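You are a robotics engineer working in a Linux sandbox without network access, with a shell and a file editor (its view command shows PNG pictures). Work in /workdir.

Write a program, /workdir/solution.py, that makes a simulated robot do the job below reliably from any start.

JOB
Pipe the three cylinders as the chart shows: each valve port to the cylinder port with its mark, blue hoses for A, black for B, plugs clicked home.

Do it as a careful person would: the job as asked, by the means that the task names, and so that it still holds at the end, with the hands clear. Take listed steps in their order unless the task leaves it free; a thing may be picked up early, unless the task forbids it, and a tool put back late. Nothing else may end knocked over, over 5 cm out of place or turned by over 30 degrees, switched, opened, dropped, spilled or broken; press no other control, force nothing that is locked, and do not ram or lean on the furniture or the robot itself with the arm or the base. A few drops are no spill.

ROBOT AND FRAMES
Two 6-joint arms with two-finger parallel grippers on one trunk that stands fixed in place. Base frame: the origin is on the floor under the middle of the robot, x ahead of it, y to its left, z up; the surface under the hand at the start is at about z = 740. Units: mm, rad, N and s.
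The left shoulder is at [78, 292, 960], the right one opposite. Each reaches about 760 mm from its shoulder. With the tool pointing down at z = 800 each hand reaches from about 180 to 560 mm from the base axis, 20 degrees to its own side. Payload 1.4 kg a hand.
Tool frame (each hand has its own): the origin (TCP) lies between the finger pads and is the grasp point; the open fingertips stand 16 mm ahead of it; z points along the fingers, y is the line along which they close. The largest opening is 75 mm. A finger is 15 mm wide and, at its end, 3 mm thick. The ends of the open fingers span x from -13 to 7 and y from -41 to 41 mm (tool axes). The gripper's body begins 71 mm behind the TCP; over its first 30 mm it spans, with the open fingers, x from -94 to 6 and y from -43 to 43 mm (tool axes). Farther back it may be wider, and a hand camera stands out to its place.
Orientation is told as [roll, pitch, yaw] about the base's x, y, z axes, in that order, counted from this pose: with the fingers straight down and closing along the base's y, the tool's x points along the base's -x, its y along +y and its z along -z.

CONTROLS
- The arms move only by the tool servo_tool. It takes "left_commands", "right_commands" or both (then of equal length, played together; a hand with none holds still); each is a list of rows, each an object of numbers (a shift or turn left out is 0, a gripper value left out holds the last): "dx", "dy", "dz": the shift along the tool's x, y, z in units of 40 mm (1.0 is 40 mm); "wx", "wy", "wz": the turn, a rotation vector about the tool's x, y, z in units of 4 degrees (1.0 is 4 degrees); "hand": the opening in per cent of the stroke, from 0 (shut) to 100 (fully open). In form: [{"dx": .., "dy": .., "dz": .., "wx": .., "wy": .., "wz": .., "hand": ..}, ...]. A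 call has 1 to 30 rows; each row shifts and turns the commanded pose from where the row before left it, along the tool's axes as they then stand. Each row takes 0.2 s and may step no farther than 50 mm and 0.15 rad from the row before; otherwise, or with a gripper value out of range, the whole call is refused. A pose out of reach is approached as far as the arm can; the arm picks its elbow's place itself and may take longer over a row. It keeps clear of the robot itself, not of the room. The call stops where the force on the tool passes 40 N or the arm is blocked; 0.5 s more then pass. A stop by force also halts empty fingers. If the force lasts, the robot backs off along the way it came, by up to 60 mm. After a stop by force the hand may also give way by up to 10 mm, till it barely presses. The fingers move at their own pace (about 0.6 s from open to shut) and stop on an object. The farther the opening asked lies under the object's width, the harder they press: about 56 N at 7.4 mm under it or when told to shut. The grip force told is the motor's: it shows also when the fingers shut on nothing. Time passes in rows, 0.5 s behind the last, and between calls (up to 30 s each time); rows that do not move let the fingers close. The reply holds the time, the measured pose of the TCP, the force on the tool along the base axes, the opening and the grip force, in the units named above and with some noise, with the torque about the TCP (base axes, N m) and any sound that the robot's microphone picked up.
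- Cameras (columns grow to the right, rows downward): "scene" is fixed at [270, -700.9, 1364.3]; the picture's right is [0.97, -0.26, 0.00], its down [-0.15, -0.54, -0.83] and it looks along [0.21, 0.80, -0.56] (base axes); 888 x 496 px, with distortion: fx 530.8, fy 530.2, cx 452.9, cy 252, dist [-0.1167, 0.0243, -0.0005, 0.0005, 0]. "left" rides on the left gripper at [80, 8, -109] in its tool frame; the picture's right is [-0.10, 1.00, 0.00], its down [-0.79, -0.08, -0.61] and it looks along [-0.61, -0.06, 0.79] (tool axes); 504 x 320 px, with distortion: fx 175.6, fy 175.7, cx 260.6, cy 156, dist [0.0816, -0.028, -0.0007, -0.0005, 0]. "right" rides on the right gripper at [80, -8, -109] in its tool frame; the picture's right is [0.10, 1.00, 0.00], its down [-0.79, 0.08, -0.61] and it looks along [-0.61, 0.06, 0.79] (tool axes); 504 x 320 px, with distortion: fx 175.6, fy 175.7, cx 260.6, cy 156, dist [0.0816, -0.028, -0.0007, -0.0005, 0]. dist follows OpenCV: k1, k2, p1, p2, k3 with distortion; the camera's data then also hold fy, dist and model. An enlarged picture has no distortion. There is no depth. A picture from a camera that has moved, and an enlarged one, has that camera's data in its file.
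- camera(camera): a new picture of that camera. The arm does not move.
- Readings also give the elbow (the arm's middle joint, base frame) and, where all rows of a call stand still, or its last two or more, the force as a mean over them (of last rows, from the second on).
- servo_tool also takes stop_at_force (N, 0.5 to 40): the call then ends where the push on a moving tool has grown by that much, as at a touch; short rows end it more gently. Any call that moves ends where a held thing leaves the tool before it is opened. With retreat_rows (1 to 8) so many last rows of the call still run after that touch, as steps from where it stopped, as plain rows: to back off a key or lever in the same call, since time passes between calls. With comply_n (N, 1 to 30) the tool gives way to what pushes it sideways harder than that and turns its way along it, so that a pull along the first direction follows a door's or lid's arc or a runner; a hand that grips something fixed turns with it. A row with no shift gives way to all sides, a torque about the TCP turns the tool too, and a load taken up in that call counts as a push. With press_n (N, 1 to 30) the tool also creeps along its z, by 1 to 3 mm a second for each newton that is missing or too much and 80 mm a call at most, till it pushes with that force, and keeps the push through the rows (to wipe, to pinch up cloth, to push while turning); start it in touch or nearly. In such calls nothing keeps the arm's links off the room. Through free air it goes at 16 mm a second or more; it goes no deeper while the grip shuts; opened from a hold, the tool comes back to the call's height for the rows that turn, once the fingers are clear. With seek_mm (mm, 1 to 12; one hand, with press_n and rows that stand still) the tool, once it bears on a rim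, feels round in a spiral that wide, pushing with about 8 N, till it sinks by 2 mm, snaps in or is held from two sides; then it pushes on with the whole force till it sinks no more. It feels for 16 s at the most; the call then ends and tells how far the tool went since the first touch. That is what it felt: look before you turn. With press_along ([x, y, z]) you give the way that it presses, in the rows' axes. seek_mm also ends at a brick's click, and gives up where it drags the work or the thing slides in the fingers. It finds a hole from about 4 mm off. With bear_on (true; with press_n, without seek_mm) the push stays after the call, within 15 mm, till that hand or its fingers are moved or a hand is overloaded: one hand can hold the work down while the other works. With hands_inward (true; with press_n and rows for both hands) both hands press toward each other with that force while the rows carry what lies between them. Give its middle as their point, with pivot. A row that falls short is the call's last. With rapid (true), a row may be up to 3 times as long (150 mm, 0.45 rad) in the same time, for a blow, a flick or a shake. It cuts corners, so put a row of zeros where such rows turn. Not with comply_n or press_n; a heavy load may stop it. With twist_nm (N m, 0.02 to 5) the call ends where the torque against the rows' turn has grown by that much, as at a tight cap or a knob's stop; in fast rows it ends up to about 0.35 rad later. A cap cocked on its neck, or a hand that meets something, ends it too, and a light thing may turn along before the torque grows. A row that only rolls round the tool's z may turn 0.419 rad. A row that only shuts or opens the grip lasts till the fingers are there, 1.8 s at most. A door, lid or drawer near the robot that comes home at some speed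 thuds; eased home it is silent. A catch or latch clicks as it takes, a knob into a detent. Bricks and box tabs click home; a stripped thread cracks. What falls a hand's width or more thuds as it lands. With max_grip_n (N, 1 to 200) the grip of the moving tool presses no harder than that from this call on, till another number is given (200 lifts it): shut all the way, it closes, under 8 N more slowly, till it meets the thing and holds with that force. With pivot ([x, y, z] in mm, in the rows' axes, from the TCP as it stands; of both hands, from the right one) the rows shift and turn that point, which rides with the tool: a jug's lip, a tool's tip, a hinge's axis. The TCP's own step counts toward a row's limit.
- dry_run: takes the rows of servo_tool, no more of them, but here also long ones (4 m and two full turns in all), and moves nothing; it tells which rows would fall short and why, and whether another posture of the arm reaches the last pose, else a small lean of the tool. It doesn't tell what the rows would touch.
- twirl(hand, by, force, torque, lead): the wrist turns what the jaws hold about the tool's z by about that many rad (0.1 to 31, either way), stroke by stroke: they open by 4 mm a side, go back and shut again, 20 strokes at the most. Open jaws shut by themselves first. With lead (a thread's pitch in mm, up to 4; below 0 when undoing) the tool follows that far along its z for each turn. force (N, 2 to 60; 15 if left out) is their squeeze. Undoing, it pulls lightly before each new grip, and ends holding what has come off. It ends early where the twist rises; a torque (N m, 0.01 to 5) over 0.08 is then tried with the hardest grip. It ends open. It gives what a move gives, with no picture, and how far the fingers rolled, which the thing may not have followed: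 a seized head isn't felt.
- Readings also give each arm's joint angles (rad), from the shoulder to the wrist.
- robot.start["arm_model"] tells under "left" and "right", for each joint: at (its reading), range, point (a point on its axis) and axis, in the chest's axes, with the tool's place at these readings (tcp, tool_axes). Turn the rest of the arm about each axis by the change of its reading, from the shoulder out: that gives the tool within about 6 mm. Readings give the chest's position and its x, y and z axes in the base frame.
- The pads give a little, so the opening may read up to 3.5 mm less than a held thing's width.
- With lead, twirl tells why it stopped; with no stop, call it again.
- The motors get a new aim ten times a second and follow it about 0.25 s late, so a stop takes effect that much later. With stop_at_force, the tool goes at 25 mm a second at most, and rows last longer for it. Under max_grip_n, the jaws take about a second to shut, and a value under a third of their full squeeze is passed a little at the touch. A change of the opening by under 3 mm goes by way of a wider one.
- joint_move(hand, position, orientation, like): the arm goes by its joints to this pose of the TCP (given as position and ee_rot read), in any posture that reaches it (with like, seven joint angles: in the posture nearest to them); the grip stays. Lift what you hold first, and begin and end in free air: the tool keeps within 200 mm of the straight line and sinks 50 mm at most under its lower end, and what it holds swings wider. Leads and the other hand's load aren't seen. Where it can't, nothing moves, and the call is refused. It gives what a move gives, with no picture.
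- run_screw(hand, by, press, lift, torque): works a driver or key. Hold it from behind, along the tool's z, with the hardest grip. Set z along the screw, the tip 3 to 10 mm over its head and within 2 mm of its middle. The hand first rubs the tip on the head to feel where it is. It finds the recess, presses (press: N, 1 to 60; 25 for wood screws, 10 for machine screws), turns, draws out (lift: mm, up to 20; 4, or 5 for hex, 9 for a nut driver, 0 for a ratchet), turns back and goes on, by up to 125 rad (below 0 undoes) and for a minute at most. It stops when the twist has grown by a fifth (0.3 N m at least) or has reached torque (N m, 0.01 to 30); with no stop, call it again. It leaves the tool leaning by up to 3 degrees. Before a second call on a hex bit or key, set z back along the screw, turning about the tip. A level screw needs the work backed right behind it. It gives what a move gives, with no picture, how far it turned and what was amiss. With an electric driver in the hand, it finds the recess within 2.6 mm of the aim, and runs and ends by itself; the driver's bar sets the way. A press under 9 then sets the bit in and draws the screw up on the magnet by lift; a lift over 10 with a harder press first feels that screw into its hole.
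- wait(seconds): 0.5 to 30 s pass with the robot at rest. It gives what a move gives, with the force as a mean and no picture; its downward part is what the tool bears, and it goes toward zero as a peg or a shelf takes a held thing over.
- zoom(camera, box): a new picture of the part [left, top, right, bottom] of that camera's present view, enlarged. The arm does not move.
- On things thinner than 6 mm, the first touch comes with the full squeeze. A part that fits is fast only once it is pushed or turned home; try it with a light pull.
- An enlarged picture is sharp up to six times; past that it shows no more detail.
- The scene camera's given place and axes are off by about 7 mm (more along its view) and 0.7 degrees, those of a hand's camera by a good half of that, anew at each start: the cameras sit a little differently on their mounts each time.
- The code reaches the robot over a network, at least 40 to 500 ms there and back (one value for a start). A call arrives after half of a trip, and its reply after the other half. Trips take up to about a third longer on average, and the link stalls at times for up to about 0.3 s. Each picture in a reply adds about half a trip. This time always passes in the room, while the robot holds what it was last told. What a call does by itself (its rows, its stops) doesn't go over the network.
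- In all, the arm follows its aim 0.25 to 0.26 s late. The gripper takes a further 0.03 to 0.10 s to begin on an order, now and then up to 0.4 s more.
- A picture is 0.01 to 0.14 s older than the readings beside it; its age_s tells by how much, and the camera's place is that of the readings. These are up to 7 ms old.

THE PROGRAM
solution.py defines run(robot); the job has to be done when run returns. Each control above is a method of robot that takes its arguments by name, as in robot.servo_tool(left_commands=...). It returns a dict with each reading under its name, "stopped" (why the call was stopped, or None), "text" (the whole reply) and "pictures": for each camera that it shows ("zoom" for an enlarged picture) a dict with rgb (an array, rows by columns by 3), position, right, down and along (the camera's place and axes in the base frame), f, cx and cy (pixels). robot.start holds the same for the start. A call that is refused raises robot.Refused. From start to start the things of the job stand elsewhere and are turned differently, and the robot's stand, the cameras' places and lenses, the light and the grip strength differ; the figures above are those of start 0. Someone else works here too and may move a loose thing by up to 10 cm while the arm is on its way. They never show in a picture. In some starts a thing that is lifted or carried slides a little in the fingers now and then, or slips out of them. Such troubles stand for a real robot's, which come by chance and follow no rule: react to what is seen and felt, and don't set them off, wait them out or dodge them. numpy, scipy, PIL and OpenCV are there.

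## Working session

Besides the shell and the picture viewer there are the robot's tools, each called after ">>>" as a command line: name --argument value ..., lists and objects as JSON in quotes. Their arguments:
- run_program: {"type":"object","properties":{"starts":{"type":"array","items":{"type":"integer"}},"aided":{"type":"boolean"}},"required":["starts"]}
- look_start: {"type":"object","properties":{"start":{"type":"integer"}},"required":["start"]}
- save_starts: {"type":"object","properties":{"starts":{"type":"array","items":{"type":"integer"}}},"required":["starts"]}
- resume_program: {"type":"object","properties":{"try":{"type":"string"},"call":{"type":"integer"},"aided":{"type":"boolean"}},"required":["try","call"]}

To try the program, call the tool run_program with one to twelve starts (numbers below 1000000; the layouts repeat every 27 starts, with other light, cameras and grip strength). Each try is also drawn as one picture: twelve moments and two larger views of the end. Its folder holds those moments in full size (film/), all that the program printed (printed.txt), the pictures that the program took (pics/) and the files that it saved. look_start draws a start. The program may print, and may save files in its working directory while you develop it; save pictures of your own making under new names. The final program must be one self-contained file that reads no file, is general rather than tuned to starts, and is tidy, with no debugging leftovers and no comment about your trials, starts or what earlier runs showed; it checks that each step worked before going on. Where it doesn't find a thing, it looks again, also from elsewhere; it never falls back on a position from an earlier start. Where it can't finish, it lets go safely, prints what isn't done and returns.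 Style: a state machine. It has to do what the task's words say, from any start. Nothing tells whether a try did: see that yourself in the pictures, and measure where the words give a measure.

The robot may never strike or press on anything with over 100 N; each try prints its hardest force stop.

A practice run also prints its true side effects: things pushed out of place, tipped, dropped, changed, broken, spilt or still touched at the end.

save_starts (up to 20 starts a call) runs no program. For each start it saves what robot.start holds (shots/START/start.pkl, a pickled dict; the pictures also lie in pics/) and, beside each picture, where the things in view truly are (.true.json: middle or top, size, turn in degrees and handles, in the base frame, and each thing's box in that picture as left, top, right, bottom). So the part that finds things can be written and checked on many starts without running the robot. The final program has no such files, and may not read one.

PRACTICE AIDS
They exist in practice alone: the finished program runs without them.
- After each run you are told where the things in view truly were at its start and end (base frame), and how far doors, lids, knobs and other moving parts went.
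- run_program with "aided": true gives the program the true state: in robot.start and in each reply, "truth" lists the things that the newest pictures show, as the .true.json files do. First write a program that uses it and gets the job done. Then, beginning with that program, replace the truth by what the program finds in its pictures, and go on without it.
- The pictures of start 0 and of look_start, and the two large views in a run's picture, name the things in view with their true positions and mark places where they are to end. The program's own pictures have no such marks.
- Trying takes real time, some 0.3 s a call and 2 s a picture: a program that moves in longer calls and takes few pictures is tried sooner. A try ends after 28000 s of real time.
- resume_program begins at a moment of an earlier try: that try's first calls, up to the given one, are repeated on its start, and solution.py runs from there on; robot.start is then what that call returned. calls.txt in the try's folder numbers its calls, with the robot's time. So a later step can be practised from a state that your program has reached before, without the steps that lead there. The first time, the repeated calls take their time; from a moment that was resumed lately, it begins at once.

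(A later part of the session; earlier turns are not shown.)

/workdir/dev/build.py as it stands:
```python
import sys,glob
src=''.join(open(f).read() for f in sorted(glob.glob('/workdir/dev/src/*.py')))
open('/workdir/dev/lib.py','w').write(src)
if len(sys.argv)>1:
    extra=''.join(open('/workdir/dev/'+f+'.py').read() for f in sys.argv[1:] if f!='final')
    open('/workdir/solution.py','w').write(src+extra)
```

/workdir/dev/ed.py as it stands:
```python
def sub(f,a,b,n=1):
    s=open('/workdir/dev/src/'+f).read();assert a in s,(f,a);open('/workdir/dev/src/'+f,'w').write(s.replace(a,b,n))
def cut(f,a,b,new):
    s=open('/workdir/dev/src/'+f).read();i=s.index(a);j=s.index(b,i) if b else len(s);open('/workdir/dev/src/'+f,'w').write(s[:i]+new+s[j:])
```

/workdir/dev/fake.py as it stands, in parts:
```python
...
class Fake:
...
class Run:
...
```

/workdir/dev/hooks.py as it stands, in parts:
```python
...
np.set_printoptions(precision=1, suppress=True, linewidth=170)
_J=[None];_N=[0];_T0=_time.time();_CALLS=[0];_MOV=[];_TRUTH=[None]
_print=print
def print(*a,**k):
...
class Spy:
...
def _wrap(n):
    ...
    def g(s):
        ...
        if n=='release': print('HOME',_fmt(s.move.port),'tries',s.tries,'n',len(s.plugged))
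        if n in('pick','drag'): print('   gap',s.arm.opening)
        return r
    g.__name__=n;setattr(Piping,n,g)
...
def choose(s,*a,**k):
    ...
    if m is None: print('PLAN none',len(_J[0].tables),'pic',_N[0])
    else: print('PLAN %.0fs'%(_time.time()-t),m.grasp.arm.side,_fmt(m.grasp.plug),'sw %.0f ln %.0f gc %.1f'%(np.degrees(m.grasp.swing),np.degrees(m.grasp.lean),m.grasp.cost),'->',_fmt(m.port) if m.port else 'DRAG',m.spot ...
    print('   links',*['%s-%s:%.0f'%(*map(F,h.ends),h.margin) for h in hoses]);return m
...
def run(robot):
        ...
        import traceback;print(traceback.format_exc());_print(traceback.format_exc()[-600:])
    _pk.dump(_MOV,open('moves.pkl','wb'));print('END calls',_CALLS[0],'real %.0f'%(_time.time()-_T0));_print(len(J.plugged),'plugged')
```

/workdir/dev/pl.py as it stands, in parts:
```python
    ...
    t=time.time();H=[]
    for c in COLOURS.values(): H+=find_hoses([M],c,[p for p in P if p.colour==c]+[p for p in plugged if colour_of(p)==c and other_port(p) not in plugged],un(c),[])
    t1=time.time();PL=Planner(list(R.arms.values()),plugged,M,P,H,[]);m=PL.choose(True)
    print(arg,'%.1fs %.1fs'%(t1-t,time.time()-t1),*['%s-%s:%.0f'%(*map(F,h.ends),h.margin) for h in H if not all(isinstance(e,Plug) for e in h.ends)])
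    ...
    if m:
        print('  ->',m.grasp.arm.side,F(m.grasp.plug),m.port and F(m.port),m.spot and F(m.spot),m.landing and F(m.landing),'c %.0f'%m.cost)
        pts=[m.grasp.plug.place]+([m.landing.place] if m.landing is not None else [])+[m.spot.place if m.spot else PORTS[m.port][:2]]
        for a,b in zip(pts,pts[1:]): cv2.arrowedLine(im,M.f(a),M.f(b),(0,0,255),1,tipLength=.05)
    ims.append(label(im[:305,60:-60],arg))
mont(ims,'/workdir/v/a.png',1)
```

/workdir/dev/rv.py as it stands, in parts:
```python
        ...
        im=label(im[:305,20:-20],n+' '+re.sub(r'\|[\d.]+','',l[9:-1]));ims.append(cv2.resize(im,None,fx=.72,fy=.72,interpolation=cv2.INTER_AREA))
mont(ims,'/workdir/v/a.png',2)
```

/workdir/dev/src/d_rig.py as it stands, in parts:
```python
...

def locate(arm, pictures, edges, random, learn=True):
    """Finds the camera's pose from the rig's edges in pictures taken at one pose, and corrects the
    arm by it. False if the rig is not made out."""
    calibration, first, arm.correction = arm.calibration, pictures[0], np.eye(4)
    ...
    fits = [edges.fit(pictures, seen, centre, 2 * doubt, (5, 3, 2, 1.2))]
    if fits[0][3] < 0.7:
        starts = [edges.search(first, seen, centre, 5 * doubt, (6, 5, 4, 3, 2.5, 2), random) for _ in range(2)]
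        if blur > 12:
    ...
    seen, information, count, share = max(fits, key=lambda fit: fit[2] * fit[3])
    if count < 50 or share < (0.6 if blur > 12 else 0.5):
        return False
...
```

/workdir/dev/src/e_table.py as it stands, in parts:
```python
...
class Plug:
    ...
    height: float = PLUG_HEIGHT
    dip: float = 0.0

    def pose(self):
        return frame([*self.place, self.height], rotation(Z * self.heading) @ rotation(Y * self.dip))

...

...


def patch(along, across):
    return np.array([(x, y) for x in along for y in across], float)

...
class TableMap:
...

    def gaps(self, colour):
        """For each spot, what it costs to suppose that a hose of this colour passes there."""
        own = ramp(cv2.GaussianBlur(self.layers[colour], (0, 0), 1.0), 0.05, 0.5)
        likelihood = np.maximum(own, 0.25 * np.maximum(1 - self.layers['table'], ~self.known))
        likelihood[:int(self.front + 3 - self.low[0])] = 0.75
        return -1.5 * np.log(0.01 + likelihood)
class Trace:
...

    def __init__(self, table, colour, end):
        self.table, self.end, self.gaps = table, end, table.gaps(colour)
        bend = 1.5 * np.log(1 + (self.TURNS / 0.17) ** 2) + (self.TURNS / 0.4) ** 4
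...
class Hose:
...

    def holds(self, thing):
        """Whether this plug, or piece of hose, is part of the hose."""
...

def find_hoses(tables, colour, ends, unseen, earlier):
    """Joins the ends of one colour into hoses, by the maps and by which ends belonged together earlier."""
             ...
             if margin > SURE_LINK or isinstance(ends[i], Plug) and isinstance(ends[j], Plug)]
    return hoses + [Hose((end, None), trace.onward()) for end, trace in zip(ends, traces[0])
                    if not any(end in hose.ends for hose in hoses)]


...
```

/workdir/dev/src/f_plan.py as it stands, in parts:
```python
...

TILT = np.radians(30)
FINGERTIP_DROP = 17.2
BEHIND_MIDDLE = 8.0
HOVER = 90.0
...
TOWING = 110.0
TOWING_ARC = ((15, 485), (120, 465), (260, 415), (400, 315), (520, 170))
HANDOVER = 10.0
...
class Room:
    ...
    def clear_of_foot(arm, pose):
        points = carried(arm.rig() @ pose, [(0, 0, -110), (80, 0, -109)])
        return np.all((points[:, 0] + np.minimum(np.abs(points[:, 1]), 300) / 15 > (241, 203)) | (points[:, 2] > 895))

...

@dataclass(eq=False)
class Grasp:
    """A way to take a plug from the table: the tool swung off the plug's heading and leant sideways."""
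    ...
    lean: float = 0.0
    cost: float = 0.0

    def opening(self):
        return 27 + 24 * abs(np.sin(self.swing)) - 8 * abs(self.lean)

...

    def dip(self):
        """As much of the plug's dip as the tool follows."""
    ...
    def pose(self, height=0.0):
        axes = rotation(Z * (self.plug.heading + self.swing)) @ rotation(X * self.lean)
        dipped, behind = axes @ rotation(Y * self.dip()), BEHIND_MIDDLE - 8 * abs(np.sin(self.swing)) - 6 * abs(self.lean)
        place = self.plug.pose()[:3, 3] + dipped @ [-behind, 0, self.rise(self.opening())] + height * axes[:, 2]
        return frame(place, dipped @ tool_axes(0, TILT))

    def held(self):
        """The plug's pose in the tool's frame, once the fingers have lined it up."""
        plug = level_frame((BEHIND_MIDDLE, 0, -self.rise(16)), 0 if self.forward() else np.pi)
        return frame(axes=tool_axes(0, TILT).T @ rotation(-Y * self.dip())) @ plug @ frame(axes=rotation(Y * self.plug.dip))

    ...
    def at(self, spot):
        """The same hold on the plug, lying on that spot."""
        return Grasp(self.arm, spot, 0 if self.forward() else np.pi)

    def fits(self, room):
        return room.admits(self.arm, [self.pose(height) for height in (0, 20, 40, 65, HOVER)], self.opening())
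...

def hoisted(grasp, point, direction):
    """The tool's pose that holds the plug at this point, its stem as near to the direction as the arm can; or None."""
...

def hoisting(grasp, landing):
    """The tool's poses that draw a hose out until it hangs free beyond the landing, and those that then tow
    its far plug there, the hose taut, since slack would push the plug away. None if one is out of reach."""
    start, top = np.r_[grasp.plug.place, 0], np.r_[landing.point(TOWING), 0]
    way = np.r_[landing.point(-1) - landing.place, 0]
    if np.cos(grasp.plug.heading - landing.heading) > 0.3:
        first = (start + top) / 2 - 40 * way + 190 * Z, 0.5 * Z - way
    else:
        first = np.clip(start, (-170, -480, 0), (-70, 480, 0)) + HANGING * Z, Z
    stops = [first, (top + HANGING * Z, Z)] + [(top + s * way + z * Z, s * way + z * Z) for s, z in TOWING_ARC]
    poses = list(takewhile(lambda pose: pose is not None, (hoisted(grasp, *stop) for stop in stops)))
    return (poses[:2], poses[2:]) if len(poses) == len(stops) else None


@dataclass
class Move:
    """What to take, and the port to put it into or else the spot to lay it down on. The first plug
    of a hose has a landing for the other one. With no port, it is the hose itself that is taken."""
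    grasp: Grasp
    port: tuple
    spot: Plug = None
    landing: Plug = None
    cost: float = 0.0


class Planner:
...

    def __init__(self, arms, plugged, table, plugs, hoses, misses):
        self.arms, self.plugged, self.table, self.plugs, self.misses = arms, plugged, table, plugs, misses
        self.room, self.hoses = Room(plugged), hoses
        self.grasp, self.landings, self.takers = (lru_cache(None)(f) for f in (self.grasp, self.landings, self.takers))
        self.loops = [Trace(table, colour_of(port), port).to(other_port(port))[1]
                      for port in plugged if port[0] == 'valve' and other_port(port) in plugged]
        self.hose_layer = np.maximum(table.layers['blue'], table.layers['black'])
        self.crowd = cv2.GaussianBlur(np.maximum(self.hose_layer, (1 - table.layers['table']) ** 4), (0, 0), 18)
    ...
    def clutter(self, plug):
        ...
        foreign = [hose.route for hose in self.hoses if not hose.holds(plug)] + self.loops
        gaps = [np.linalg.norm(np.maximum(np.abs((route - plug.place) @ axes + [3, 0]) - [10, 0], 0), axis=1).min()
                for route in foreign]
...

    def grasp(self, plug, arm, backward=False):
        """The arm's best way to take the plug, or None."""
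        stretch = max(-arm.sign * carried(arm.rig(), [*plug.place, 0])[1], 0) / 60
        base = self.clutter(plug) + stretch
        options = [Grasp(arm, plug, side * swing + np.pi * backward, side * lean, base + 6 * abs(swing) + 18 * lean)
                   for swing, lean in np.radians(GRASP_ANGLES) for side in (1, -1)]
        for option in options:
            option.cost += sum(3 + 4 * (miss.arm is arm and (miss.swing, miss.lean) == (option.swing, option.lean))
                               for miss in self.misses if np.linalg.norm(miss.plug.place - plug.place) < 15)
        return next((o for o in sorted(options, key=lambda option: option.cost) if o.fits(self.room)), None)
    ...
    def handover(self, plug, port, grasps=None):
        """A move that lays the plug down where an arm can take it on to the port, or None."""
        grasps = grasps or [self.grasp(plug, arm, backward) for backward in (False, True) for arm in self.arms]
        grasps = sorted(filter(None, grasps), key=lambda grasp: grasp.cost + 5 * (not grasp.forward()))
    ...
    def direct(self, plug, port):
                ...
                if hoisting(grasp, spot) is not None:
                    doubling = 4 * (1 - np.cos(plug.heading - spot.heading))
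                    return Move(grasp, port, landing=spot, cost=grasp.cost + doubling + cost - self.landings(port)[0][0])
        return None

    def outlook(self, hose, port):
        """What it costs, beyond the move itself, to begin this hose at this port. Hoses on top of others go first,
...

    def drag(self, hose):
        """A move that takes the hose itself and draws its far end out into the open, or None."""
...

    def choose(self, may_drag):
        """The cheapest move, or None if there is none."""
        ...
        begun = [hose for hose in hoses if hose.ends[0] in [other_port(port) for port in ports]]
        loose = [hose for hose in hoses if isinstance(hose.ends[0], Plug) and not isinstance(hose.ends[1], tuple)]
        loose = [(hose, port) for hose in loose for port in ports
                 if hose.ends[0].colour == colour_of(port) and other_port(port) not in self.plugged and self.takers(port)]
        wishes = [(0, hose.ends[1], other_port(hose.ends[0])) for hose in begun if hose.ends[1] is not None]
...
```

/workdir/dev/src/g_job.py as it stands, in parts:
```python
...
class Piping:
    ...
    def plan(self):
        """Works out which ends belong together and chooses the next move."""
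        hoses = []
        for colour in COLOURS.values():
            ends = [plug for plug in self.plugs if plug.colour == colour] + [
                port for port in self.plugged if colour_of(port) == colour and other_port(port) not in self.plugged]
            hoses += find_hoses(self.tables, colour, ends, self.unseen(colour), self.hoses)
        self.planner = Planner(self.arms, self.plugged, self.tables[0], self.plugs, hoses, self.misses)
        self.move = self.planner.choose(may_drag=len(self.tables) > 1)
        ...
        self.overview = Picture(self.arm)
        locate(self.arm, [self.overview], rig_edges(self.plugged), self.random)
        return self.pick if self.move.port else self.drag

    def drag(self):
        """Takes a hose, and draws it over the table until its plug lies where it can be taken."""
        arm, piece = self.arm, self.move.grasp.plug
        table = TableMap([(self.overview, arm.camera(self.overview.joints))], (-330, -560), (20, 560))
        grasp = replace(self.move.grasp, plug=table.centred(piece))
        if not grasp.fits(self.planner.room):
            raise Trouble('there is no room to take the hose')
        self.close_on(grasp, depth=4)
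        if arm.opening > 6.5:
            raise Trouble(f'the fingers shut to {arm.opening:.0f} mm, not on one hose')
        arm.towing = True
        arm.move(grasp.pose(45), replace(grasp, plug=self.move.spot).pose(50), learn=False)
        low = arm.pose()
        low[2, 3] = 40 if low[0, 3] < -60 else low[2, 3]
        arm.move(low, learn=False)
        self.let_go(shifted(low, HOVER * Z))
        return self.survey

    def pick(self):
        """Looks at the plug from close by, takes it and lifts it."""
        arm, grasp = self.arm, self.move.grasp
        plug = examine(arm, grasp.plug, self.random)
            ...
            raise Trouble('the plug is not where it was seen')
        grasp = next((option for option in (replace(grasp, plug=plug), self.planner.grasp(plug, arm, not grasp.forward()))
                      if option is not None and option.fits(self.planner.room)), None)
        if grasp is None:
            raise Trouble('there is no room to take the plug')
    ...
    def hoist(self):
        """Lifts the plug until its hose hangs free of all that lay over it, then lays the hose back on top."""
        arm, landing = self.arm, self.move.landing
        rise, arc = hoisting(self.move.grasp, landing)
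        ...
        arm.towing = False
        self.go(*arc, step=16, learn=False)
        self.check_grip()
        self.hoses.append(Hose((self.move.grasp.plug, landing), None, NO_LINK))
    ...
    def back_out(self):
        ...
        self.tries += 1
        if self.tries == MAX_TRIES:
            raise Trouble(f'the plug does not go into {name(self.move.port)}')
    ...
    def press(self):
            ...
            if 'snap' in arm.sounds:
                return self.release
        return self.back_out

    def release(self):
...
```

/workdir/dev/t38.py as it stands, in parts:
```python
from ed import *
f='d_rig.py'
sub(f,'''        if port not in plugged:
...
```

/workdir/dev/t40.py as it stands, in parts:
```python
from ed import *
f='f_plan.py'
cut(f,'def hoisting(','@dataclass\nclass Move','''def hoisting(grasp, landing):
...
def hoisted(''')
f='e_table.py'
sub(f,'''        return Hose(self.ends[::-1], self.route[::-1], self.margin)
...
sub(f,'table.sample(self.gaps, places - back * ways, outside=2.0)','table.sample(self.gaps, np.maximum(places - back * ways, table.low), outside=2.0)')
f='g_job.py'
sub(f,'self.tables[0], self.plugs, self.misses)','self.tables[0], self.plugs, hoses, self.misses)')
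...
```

```bash
cd /workdir/dev; cp -r src src_bak5; python3 - <<'E'
from ed import *
sub('d_rig.py',"def locate(arm, pictures, edges, random, learn=True):","def locate(arm, pictures, edges, random, learn=True, least=50):")
sub('d_rig.py',"arm by it. False if the rig is not made out.","arm by it. False if the rig is not made out, or shows fewer than the least edge points.")
sub('d_rig.py',"    if fits[0][3] < 0.7:\n","    if fits[0][3] < 0.7 and (blur > 12 or fits[0][2] > 0.8 * least):\n")
sub('d_rig.py',"if count < 50 or","if count < least or")
sub('g_job.py',"locate(self.arm, [self.overview], rig_edges(self.plugged), self.random)","locate(self.arm, [self.overview], rig_edges(self.plugged), self.random, least=130)")
# hoist
sub('f_plan.py',"TOWING_ARC = ((15, 485), (120, 465), (260, 415), (400, 315), (520, 170))","TOWING_ARC = ((0, 466), (200, 463), (300, 420), (420, 320), (520, 170))")
cut('f_plan.py','def hoisting(','@dataclass\nclass Move','''def hoisting(grasp, landing):
    """The tool's poses that draw a hose out until it hangs free beyond the landing, and those that set its far
    plug down and tow it there, the hose taut, since slack would push the plug away. None if one is out of reach."""
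    start, top = np.r_[grasp.plug.place, 0], np.r_[landing.point(TOWING), 0]
    way = np.r_[landing.point(-1) - landing.place, 0]
    if np.cos(grasp.plug.heading - landing.heading) > 0.3:
        first = (start + top) / 2 - 40 * way + 190 * Z, 0.5 * Z - way
    else:
        first = np.clip(start, (-170, -480, 0), (-70, 480, 0)) + HANGING * Z, Z
    stops = [first, (top + HANGING * Z, Z)] + [(top + s * way + z * Z, s * way + z * Z) for s, z in TOWING_ARC]
    poses = list(takewhile(lambda pose: pose is not None, (hoisted(grasp, *stop) for stop in stops)))
    return (poses[:2], poses[2:]) if len(poses) == len(stops) else None


def shelter(plug, port):
    """What it would cost to take the plug from under the loop that the hose of this port is going to make."""
    first, last = (carried(home_pose(end), -X * BOOT_END)[:2] for end in (port, other_port(port)))
    depth = np.sqrt(2 * (HOSE_LENGTH / np.pi) ** 2 - (last - first)[1] ** 2 / 4) + 5
    angles = np.linspace(0, np.pi, 60)[:, None]
    loop = (first + last) / 2 + np.cos(angles) * (last - first) / 2 - np.sin(angles) * depth * X[:2]
    room = np.linalg.norm(loop - plug.place, axis=1).min() - np.interp(plug.place[0], (-150, -60), (15, 55))
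    return np.interp(room, (-5, 20), (AWKWARD, 0))


''')
sub('g_job.py',"""        self.go(*arc, step=16, learn=False)
""","""        self.go(arc[0], step=2.2, learn=False)
        self.go(*arc[1:], step=16, learn=False)
""")
sub('g_job.py','''then lays the hose back on top."""''','''then lays the hose back on top.
        The far plug comes down slowly, so that the table stops its swing near the middle."""''')
# order
cut('f_plan.py','    def outlook(','    def drag(','''    def prospect(self, hoses, plugged):
        """The least that the loops are going to hinder in taking these loose hoses, in the best order."""
        costs = []
        for port in [port for port in open_ports(plugged) if port[0] == 'valve']:
            for hose in [hose for hose in hoses if hose.ends[0].colour == colour_of(port)]:
                first = min(max((self.shelter(plug, end) for end in plugged), default=0) + doubling(plug, landing_spots(port)[0])
                            for plug in filter(None, hose.ends))
                costs.append(first + self.prospect(hoses - {hose}, plugged | {port, other_port(port)}))
        return min(costs, default=0)

    def outlook(self, hose, port):
        """What it costs, beyond the move itself, to begin this hose at this port: for the loose hoses that lie
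        on top of it, and for those that its loop is going to cover."""
        own, burden = self.table.sample(colour_of(port), hose.route), 0
        others = [other for other in self.hoses if not other.holds(hose.ends[0])]
        for other in others:
            crossing = np.linalg.norm(hose.route[:, None] - other.route, axis=2).min(1) < 3.5
            burden += (own[crossing] < 0.35).any()
        plugged = frozenset(end for begun in (*self.plugged, port) for end in (begun, other_port(begun)))
        later = self.prospect(frozenset(other for other in others if other.is_loose()), plugged)
        return self.landings(port)[0][0] + 14 * burden + later - hose.route[:, 0].mean() / 40

''')
sub('f_plan.py',"""                    doubling = 4 * (1 - np.cos(plug.heading - spot.heading))
                    return Move(grasp, port, landing=spot, cost=grasp.cost + doubling + cost - self.landings(port)[0][0])
""","""                    cost += grasp.cost + doubling(plug, spot) - self.landings(port)[0][0]
                    return Move(grasp, port, landing=spot, cost=cost)
""")
sub('f_plan.py','def hoisted(','''def doubling(plug, landing):
    """What it costs that the plug does not lie at the end of its hose which points to the landing."""
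    return 4 * (1 - np.cos(plug.heading - landing.heading))


def hoisted(''')
sub('f_plan.py',"""        self.grasp, self.landings, self.takers = (lru_cache(None)(f) for f in (self.grasp, self.landings, self.takers))
""","""        self.grasp, self.landings, self.takers, self.prospect, self.shelter = map(
            lru_cache(None), (self.grasp, self.landings, self.takers, self.prospect, shelter))
""")
sub('f_plan.py',"loose = [hose for hose in hoses if isinstance(hose.ends[0], Plug) and not isinstance(hose.ends[1], tuple)]\n        loose = [(hose, port) for hose in loose for port in ports\n                 if hose","loose = [(hose, port) for hose in hoses if hose.is_loose() and hose.ends[0] is not None for port in ports\n                 if hose")
sub('e_table.py','    def holds(','''    def is_loose(self):
        return not any(end in PORTS for end in self.ends)

    def holds(''')
# tilt
sub('f_plan.py',"    cost: float = 0.0\n\n    def opening","    cost: float = 0.0\n    tilt: float = TILT\n\n    def opening")
sub('f_plan.py',"dipped @ tool_axes(0, TILT))","dipped @ tool_axes(0, self.tilt))")
sub('f_plan.py',"frame(axes=tool_axes(0, TILT).T @","frame(axes=tool_axes(0, self.tilt).T @")
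sub('f_plan.py',"return Grasp(self.arm, spot, 0 if self.forward() else np.pi)","return Grasp(self.arm, spot, 0 if self.forward() else np.pi, tilt=self.tilt)")
sub('f_plan.py',"""        dipped, behind = axes @ rotation(Y * self.dip()), BEHIND_MIDDLE - 8 * abs(np.sin(self.swing)) - 6 * abs(self.lean)
""","""        dipped, behind = axes @ rotation(Y * self.dip()), self.behind() - 8 * abs(np.sin(self.swing)) - 6 * abs(self.lean)
""")
sub('f_plan.py',"level_frame((BEHIND_MIDDLE, 0,","level_frame((self.behind(), 0,")
sub('f_plan.py',"    def dip(self):",'''    def behind(self):
        """How far the TCP stands behind the fingertips, seen from above."""
        return FINGERTIP_REACH * np.sin(self.tilt)

    def dip(self):''')
sub('f_plan.py',"BEHIND_MIDDLE = 8.0","FINGERTIP_REACH = 16.0")
sub('f_plan.py',"TILT = np.radians(30)\n","TILT = np.radians(30)\nANY_TILT = (TILT, 0.1, -0.3)\n")
sub('f_plan.py','''    def grasp(self, plug, arm, backward=False):
        """The arm's best way to take the plug, or None."""''','''    def grasp(self, plug, arm, backward=False, tilts=(TILT,)):
        """The arm's best way to take the plug, or None. Only the first tilt suits the ports."""''')
sub('f_plan.py',"""        options = [Grasp(arm, plug, side * swing + np.pi * backward, side * lean, base + 6 * abs(swing) + 18 * lean)
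                   for swing, lean in np.radians(GRASP_ANGLES) for side in (1, -1)]
""","""        options = [Grasp(arm, plug, side * swing + np.pi * backward, side * lean,
                         base + 6 * abs(swing) + 18 * lean + 4 * (TILT - tilt), tilt)
                   for tilt in tilts[:1 if plug.place[0] > -130 else None]
                   for swing, lean in np.radians(GRASP_ANGLES[:None if tilt == TILT else 4]) for side in (1, -1)]
""")
sub('f_plan.py',"grasps = grasps or [self.grasp(plug, arm, backward) for","grasps = grasps or [self.grasp(plug, arm, backward, ANY_TILT) for")
sub('g_job.py',"""        grasp = next((option for option in (replace(grasp, plug=plug), self.planner.grasp(plug, arm, not grasp.forward()))
                      if option is not None and option.fits(self.planner.room)), None)
""","""        grasp = replace(grasp, plug=plug)
        if not grasp.fits(self.planner.room):
            grasp = self.planner.grasp(plug, arm, not grasp.forward(), (grasp.tilt,))
""")
sub('f_plan.py',"[(0, 0, -110), (80, 0, -109)])","[(0, 0, -110), (80, 0, -109), (-94, 0, -85)])")
sub('f_plan.py',"> (241, 203))","> (241, 203, 190))")
# drag
cut('f_plan.py','    def drag(','    def choose(','''    def lifts(self, piece, tail, end, anchor, leash):
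        """Ways to lift a piece of hose and set it down again, each with its cost: the tail beyond the piece
        is to bring its plug from that end to a clear place, while the piece stays on its leash."""
        for place in grid((-60, -110, -160), piece.place[1] + np.arange(-320, 321, 40)):
            height = min(tail + 15, anchor[2] + np.sqrt(max(leash ** 2 - np.sum((place - anchor[:2]) ** 2), 0)))
            trailing = np.sqrt(max(tail ** 2 - height ** 2, 0))
            drawn = place + unit(end - place) * min(np.linalg.norm(end - place), trailing)
            for side in (1, -1) if height > anchor[2] and np.linalg.norm(drawn - end) > 50 else ():
                down = np.array([min(place[0], -90), drawn[1] + 0.6 * side * tail])
                if np.linalg.norm(down - anchor[:2]) < leash:
                    cost = self.crowding(drawn) + np.linalg.norm(place - piece.place) / 60 + tail / 50
                    yield (cost + 3 * side * np.sin(piece.heading), piece,
                           replace(piece, place=place, height=height), replace(piece, place=down, height=35))

    def drag(self, hose):
        """A move that takes the hose itself and lifts its far end out into the open, or None."""
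        (near, far), route, options, best = hose.ends, hose.route, [], None
        loose = hose.is_loose()
        colour, anchor = (near.colour, np.zeros(3)) if loose else (colour_of(near), carried(home_pose(near), -X * BOOT_END))
        hidden = max(HOSE_LENGTH - distances_along(route)[-1], 0) * unit(route[-1] - route[-4])
        end = route[-1] + hidden if far is None else far.place
        for k in range(20, len(route) - 3, 3):
            way, length = route[k + 2] - route[k - 2], k * TRACE_STEP
            piece = Plug(colour, route[k], np.arctan2(way[1], way[0]))
            if (route[k, 0] > self.table.front + 15 and self.table.sample(colour, route[k - 1:k + 2]).mean() > 0.3
                    and self.clutter(piece) < AWKWARD / 2):
                tail = max(HOSE_LENGTH - length, 15) + BOOT_END
                options += sorted(self.lifts(piece, tail, end, anchor, np.inf if loose else length - 25),
                                  key=lambda option: option[0])[:12]
        for cost, piece, top, down in sorted(options, key=lambda option: option[0]):
            for grasp in (self.grasp(piece, arm, backward, ANY_TILT) for arm in self.arms for backward in (False, True)
                          if best is None or cost + self.clutter(piece) < best.cost):
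                if grasp and (best is None or cost + grasp.cost < best.cost) and self.room.admits(
                        grasp.arm, [replace(grasp, plug=spot).pose() for spot in (top, down)], 26):
                    best = Move(grasp, None, down, top, cost + grasp.cost)
        return best

''')
sub('f_plan.py','''With no port, it is the hose itself that is taken."""''','''With no port, it is the hose itself that is taken,
    and it goes to its spot by way of the landing, high up."""''')
cut('g_job.py','    def drag(self):','    def pick(self):','''    def drag(self):
        """Takes a hose, and lifts it until its plug comes to lie where it can be taken."""
        arm, piece = self.arm, self.move.grasp.plug
        table = TableMap([(self.overview, arm.camera(self.overview.joints))], (-330, -560), (20, 560))
        grasp = replace(self.move.grasp, plug=table.centred(piece))
        if not grasp.fits(self.planner.room):
            grasp = self.planner.grasp(grasp.plug, arm, not grasp.forward(), ANY_TILT)
            if grasp is None:
                raise Trouble('there is no room to take the hose')
            self.go(grasp.pose(HOVER), opening=grasp.opening())
        self.close_on(grasp, depth=4)
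        if arm.opening > 6.5:
            raise Trouble(f'the fingers shut to {arm.opening:.0f} mm, not on one hose')
        top, down = (replace(self.move.grasp, plug=spot).pose() for spot in (self.move.landing, self.move.spot))
        arm.towing = True
        arm.move(grasp.pose(45), top, learn=False)
        arm.move(down, learn=False)
        self.let_go(shifted(down, HOVER * Z))
        return self.survey

''')
sub('g_job.py',"""                return self.release
        return self.back_out""","""                return self.release
        self.tries += 2
        return self.back_out""")
sub('g_job.py',"if self.tries == MAX_TRIES:","if self.tries >= MAX_TRIES:")
# hooks: cpu
s=open('hooks.py').read()
s=s.replace("        r=f(s)\n","        t=_time.process_time()\n        try: r=f(s)\n        finally: _CPU[n]=_CPU.get(n,0)+_time.process_time()-t\n").replace("_J=[None];","_J=[None];_CPU={};").replace("print('END calls'","print('CPU',{k:round(v) for k,v in _CPU.items()});print('END calls'")
s=s.replace("        if n in('pick','drag'): print('   gap',s.arm.opening)\n","        if n=='pick': print('   gap',s.arm.opening)\n").replace("'sw %.0f ln %.0f gc %.1f'%(np.degrees(m.grasp.swing),np.degrees(m.grasp.lean),","'sw %.0f ln %.0f t %.0f gc %.1f'%(np.degrees(m.grasp.swing),np.degrees(m.grasp.lean),np.degrees(m.grasp.tilt),")
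open('hooks.py','w').write(s)
s=open('pl.py').read().replace("m.landing and F(m.landing),","m.landing and F(m.landing)+' h%.0f'%m.landing.height,'t %.0f gc %.0f'%(np.degrees(m.grasp.tilt),m.grasp.cost),").replace("ims.append(label(im[:305,60:-60],arg))","ims.append(cv2.resize(label(im[:305,20:-20],arg),None,fx=.72,fy=.72,interpolation=cv2.INTER_AREA))").replace("a.png',1)","a.png',2)")
open('pl.py','w').write(s)
E
python3 build.py; grep -n "gap = \|BEHIND_MIDDLE" src/*; python3 - <<'E'
from fake import *
for n in (3,7,8,10,11,12): print(n,surveys(Run('026_start%d'%n))[:14])
E
```

```text
3 [33, 70, 115, 162, 199, 238, 279, 306, 333, 360, 391, 416, 447, 476]
7 [33, 78, 119, 140, 165, 210, 247, 276, 311, 356, 399, 432, 501, 540]
8 [33, 64, 97, 126, 151, 174, 201, 228, 255, 284, 311, 340, 369, 398]
10 [33, 66, 91, 112, 139, 160, 179, 196, 219, 238, 257, 278, 307, 338]
11 [33, 62, 89, 106, 135, 166, 195, 226, 255, 286, 315, 346, 375, 392]
12 [33, 60, 85, 104, 125, 150, 179, 204, 233, 266, 307, 336, 363, 392]
```

```bash
cd /workdir/dev; python3 pl.py 026_start7:33 026_start10:33 026_start8:151 026_start3:279 026_start7:540 026_start12:336 026_start11:62 026_start12:60 2>&1 | cut -c1-170
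```

```text
026_start7:33 3.7s 4.7s bla(-85,267,86)-?:0 bla(-36,220,90)-?:0
  -> right blu(-151,-326,-92) v3A None blu(-105,-422,-90) h8 t 30 gc 0 c 25
026_start10:33 4.6s 4.6s
  -> right bla(-52,-128,-93) v3B None bla(-105,-460,-90) h8 t 30 gc 1 c 10
026_start8:151 3.0s 1.2s v3A-?:0 bla(-110,-181,-90)-?:0
  -> right blu(-214,-66,-167) None blu(-110,30,-167) blu(-110,-106,-167) h211 t 6 gc 2 c 8
026_start3:279 1.9s 1.4s v3B-?:0
  -> right bla(-170,-108,-179) None bla(-90,21,-179) bla(-60,-188,-179) h147 t 6 gc 2 c 37
026_start7:540 0.9s 1.5s blu(-110,374,71)-v2A:40
026_start12:336 2.6s 1.6s blu(-95,-44,-77)-?:0 v1A-?:0 bla(-109,-171,-92)-?:0
  -> left blu(-184,94,176) None blu(-90,-27,176) blu(-60,134,176) h194 t 6 gc 11 c 28
026_start11:62 4.3s 0.0s v1B-?:0
026_start12:60 4.3s 0.0s v1B-?:0
```

View /workdir/v/a.png

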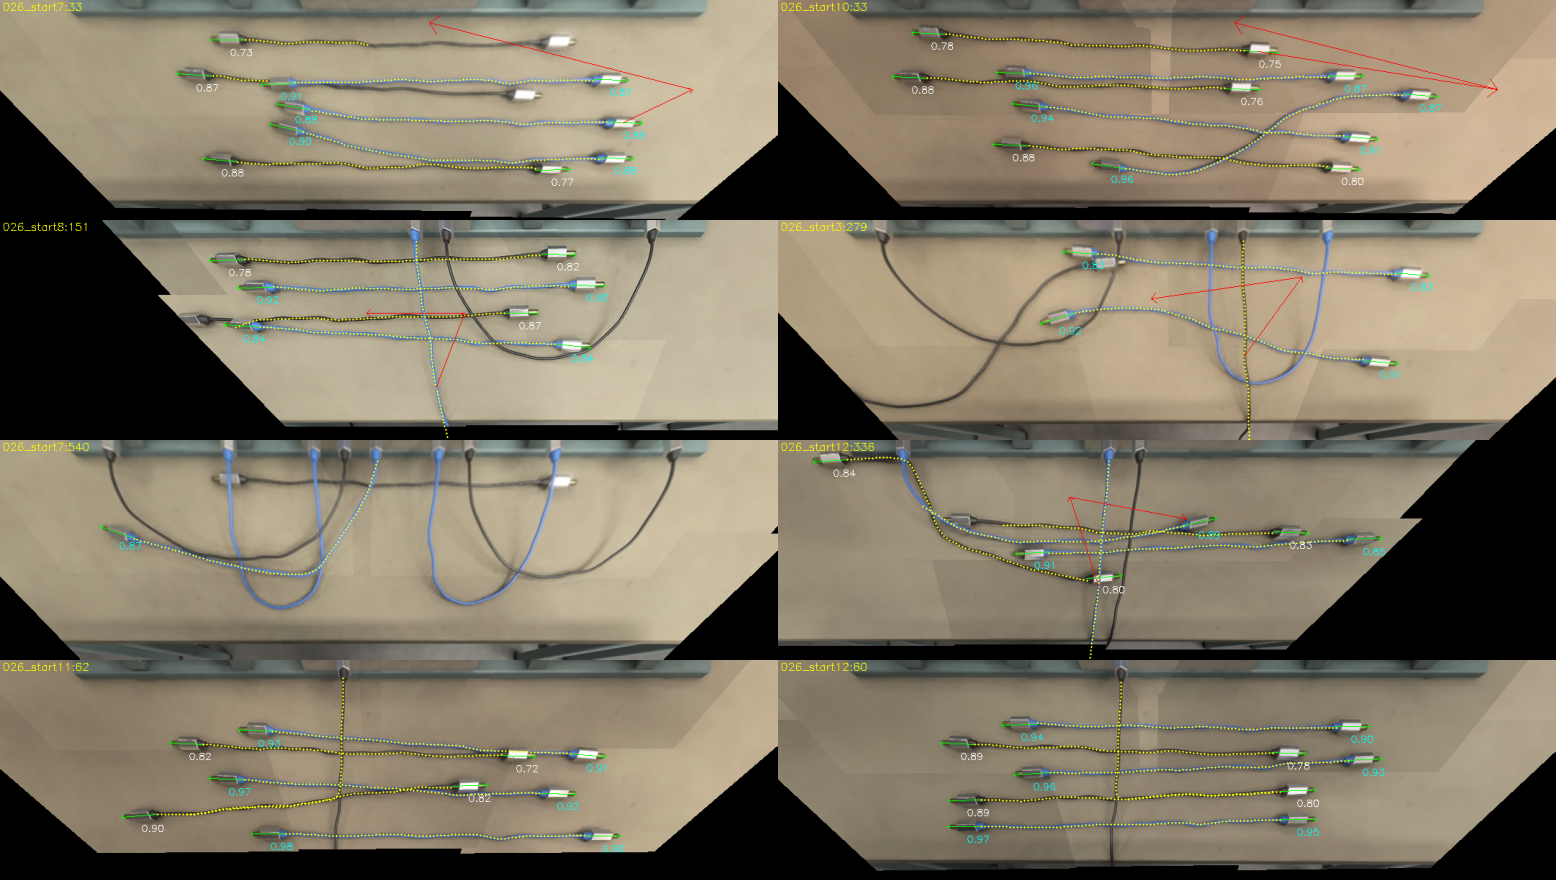

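```bash
cd /workdir/dev; python3 - <<'E'
from ed import *
sub('e_table.py','''    def gaps(self, colour):
        """For each spot, what it costs to suppose that a hose of this colour passes there."""''','''    def gaps(self, colour, taken):
        """For each spot, what it costs to suppose that a hose of this colour passes there, if others take these routes."""''')
sub('e_table.py',"""        likelihood = np.maximum(own,""","""        cv2.polylines(own, [np.int32(route - self.low)[:, ::-1].copy() for route in taken], False, 0.3, 9)
        likelihood = np.maximum(own,""")
sub('e_table.py',"self.low[0])] = 0.75","self.low[0])] = 0.85")
sub('e_table.py',"""    def __init__(self, table, colour, end):
        self.table, self.end, self.gaps = table, end, table.gaps(colour)""","""    def __init__(self, table, colour, end, taken=()):
        self.table, self.end, self.gaps = table, end, table.gaps(colour, taken)""")
sub('e_table.py',"def find_hoses(tables, colour, ends, unseen, earlier):","def find_hoses(tables, colour, ends, unseen, earlier, loops):")
sub('e_table.py',"""    return hoses + [Hose((end, None), trace.onward()) for end, trace in zip(ends, traces[0])
                    if not any(end in hose.ends for hose in hoses)]
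""","""    taken = loops + [hose.route for hose in hoses]
    return hoses + [Hose((end, None), Trace(tables[0], colour, end, taken).onward()) for end in ends
                    if not any(end in hose.ends for hose in hoses)]


def find_loops(table, plugged):
    \"\"\"The routes of the hoses that have both plugs home.\"\"\"
    return [Trace(table, colour_of(port), port).to(other_port(port))[1]
            for port in plugged if port[0] == 'valve' and other_port(port) in plugged]
""")
sub('f_plan.py',"""        self.loops = [Trace(table, colour_of(port), port).to(other_port(port))[1]
                      for port in plugged if port[0] == 'valve' and other_port(port) in plugged]
""","")
sub('f_plan.py',"plugs, hoses, misses):","plugs, hoses, loops, misses):")
sub('f_plan.py',"self.room, self.hoses = Room(plugged), hoses","self.room, self.hoses, self.loops = Room(plugged), hoses, loops")
sub('g_job.py',"        hoses = []\n","        hoses, loops = [], find_loops(self.tables[0], self.plugged)\n")
sub('g_job.py',"self.unseen(colour), self.hoses)","self.unseen(colour), self.hoses, loops)")
sub('g_job.py',"self.plugs, hoses, self.misses)","self.plugs, hoses, loops, self.misses)")
s=open('pl.py').read().replace("H=[]\n","H=[];LP=find_loops(M,plugged)\n").replace("un(c),[])","un(c),[],LP)").replace("M,P,H,[])","M,P,H,LP,[])");open('pl.py','w').write(s)
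E
python3 build.py; python3 pl.py 026_start11:62 026_start12:60 025_start3:186 026_start10:66 2>&1 | cut -c1-170
```

```text
026_start11:62 4.8s 0.3s bla(-97,277,88)-?:0 v1B-?:0
  -> left bla(-200,71,168) None bla(-90,170,168) bla(-60,-9,168) h201 t 30 gc 1 c 15
026_start12:60 5.0s 0.3s v1B-?:0
025_start3:186 4.8s 0.3s v1B-?:0
026_start10:66 6.5s 0.1s v3B-?:0
```

View /workdir/v/a.png

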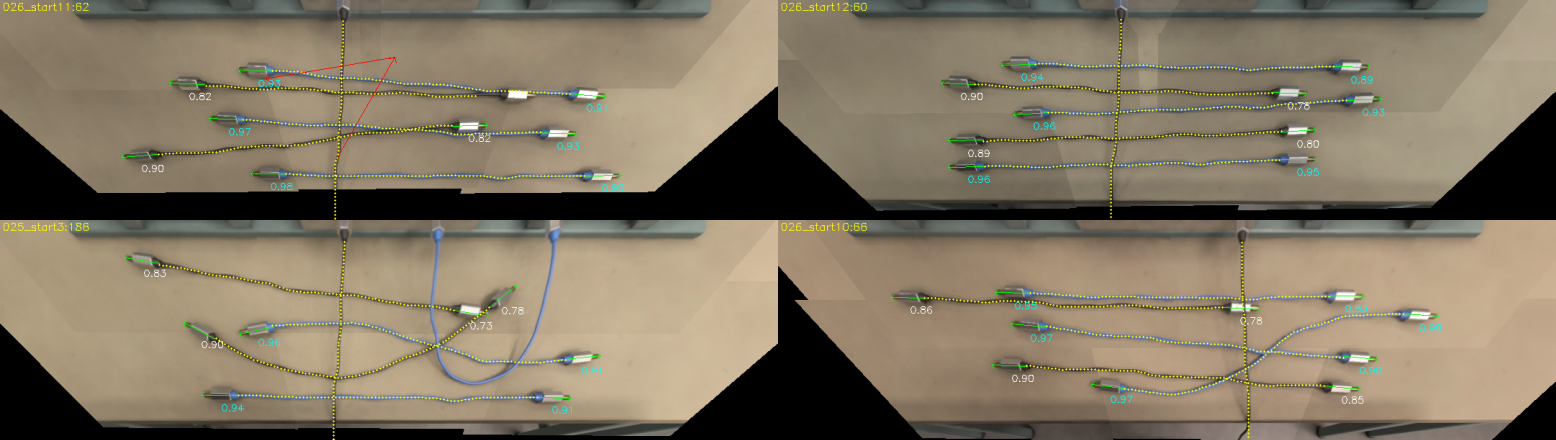

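```bash
cd /workdir/dev; python3 - <<'E'
from ed import *
sub('e_table.py',"    dip: float = 0.0\n","    dip: float = 0.0\n    SPAN = 10.0\n")
sub('e_table.py',"def patch(","""class Piece(Plug):
    \"\"\"A short piece of hose, to be taken like a plug.\"\"\"
    SPAN = 2.0


def patch(""")
sub('f_plan.py',"np.abs((route - plug.place) @ axes + [3, 0]) - [10, 0], 0)","np.abs((route - plug.place) @ axes + [3, 0]) - [plug.SPAN, 0], 0)")
sub('f_plan.py',"for k in range(20, len(route) - 3, 3):","for k in range(20, len(route) - 3):")
sub('f_plan.py',"piece = Plug(colour, route[k]","piece = Piece(colour, route[k]")
sub('f_plan.py',"self.table.sample(colour, route[k - 1:k + 2]).mean() > 0.3","self.table.sample(colour, route[k - 2:k + 3]).mean() > 0.15")
sub('f_plan.py',"key=lambda option: option[0])[:12]","key=lambda option: option[0])[:8]")
E
python3 build.py; python3 pl.py 026_start11:62 026_start12:60 025_start3:186 026_start10:66 2>&1 | cut -c1-170
```

```text
026_start11:62 4.7s 0.4s bla(-97,277,88)-?:0 v1B-?:0
  -> left bla(-200,71,168) None bla(-90,170,168) bla(-60,-9,168) h201 t 30 gc 0 c 14
026_start12:60 4.5s 1.3s v1B-?:0
025_start3:186 4.1s 1.0s v1B-?:0
026_start10:66 4.4s 1.0s v3B-?:0
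```

```bash
cd /workdir/dev; sed 's/^    print(arg,.*/    h=[h for h in H if not h.is_loose()][0];r=h.route;print(M.front,PL.arms[0].rig()[:3,3]);anchor=carried(home_pose(h.ends[0]),-X*BOOT_END)\n    for k in range(20,50,2):\n        w=r[k+2]-r[k-2];pc=Piece("black",r[k],np.arctan2(w[1],w[0]));print(k,r[k],"%.2f %.0f"%(M.sample("black",r[k-2:k+3]).mean(),PL.clutter(pc)),len(list(PL.lifts(pc,435-5*k,r[-1],anchor,5*k-25))),[(g:=PL.grasp(pc,a,True,ANY_TILT)) and round(g.tilt,1) for a in PL.arms])/' pl.py > t48.py; python3 t48.py 026_start12:60 026_start10:66
```

```text
-260.0 [468.12  -2.14 740.63]
20 [-107.95   66.44] 0.54 33 0 [np.float64(0.5), np.float64(0.5)]
22 [-117.95   66.44] 0.49 33 0 [np.float64(0.5), np.float64(0.5)]
24 [-127.91   67.34] 0.45 33 0 [np.float64(0.5), np.float64(0.5)]
26 [-137.84   68.54] 0.40 34 0 [np.float64(0.5), np.float64(0.5)]
28 [-147.76   69.73] 0.26 33 0 [0.1, np.float64(0.5)]
30 [-157.76   70.03] 0.12 0 0 [0.1, np.float64(0.5)]
32 [-167.76   70.03] 0.06 32 0 [0.1, 0.1]
34 [-177.75   70.33] 0.19 33 2 [0.1, 0.1]
36 [-187.67   71.53] 0.48 27 7 [0.1, 0.1]
38 [-197.34   74.1 ] 0.56 8 16 [-0.3, 0.1]
40 [-207.07   76.38] 0.49 34 21 [-0.3, -0.3]
42 [-217.05   76.98] 0.55 34 28 [-0.3, -0.3]
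44 [-227.05   76.98] 0.75 13 39 [-0.3, -0.3]
46 [-237.05   76.98] 0.99 0 40 [-0.3, -0.3]
48 [-247.05   76.98] 0.99 0 44 [None, -0.3]
-260.0 [463.62 -49.82 744.43]
20 [-111.94 -108.05] 0.62 8 0 [np.float64(0.5), np.float64(0.5)]
22 [-121.89 -108.95] 0.90 6 0 [np.float64(0.5), np.float64(0.5)]
24 [-131.89 -108.95] 0.88 0 0 [np.float64(0.5), np.float64(0.5)]
26 [-141.89 -108.95] 0.90 0 0 [np.float64(0.5), np.float64(0.5)]
28 [-151.89 -108.95] 0.87 32 0 [0.1, np.float64(0.5)]
30 [-161.89 -108.95] 0.85 34 0 [0.1, 0.1]
32 [-171.89 -108.95] 0.75 34 0 [0.1, 0.1]
34 [-181.89 -109.25] 0.75 33 2 [None, 0.1]
36 [-191.81 -110.45] 0.68 34 7 [-0.3, 0.1]
38 [-201.74 -111.64] 0.78 33 16 [-0.3, -0.3]
40 [-211.67 -112.84] 0.81 30 21 [-0.3, -0.3]
42 [-221.62 -113.74] 0.75 23 28 [-0.3, -0.3]
44 [-231.62 -114.04] 0.83 0 39 [-0.3, -0.3]
46 [-241.62 -114.04] 0.91 0 40 [None, -0.3]
48 [-251.62 -114.04] 0.83 1 44 [None, None]
```

```bash
cd /workdir/dev; python3 - <<'E'
from ed import *
sub('f_plan.py',"""            for side in (1, -1) if height > anchor[2] and np.linalg.norm(drawn - end) > 50 else ():
""","""            useful = height > anchor[2] and drawn[0] > self.table.front + 20 and np.linalg.norm(drawn - end) > 50
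            for side in (1, -1) if useful else ():
""")
sub('f_plan.py',"[replace(grasp, plug=spot).pose() for spot in (top, down)]","[grasp.carrying(spot) for spot in (top, down)]")
sub('f_plan.py',"    def fits(self, room):",'''    def carrying(self, piece):
        """The tool's pose with the piece of hose in this place, tilted as suits the room before the rig."""
        return replace(self, plug=piece, tilt=min(self.tilt + 0.6, TILT)).pose()

    def fits(self, room):''')
sub('g_job.py',"top, down = (replace(self.move.grasp, plug=spot).pose() for spot in (self.move.landing, self.move.spot))","top, down = map(self.move.grasp.carrying, (self.move.landing, self.move.spot))")
E
python3 build.py; python3 pl.py 026_start12:60 025_start3:186 026_start10:66 2>&1 | cut -c1-170;  python3 build.py hooks lim scene
```

```text
026_start12:60 4.8s 0.9s v1B-?:0
  -> right bla(-242,77,180) None bla(-160,94,180) bla(-160,-43,180) h196 t -17 gc 5 c 20
025_start3:186 4.0s 0.2s v1B-?:0
  -> left bla(-185,70,173) None bla(-90,189,173) bla(-60,-10,173) h184 t 6 gc 2 c 27
026_start10:66 4.8s 1.1s v3B-?:0
  -> right bla(-232,-114,-179) None bla(-110,-25,-179) bla(-110,-154,-179) h225 t -17 gc 3 c 18
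```

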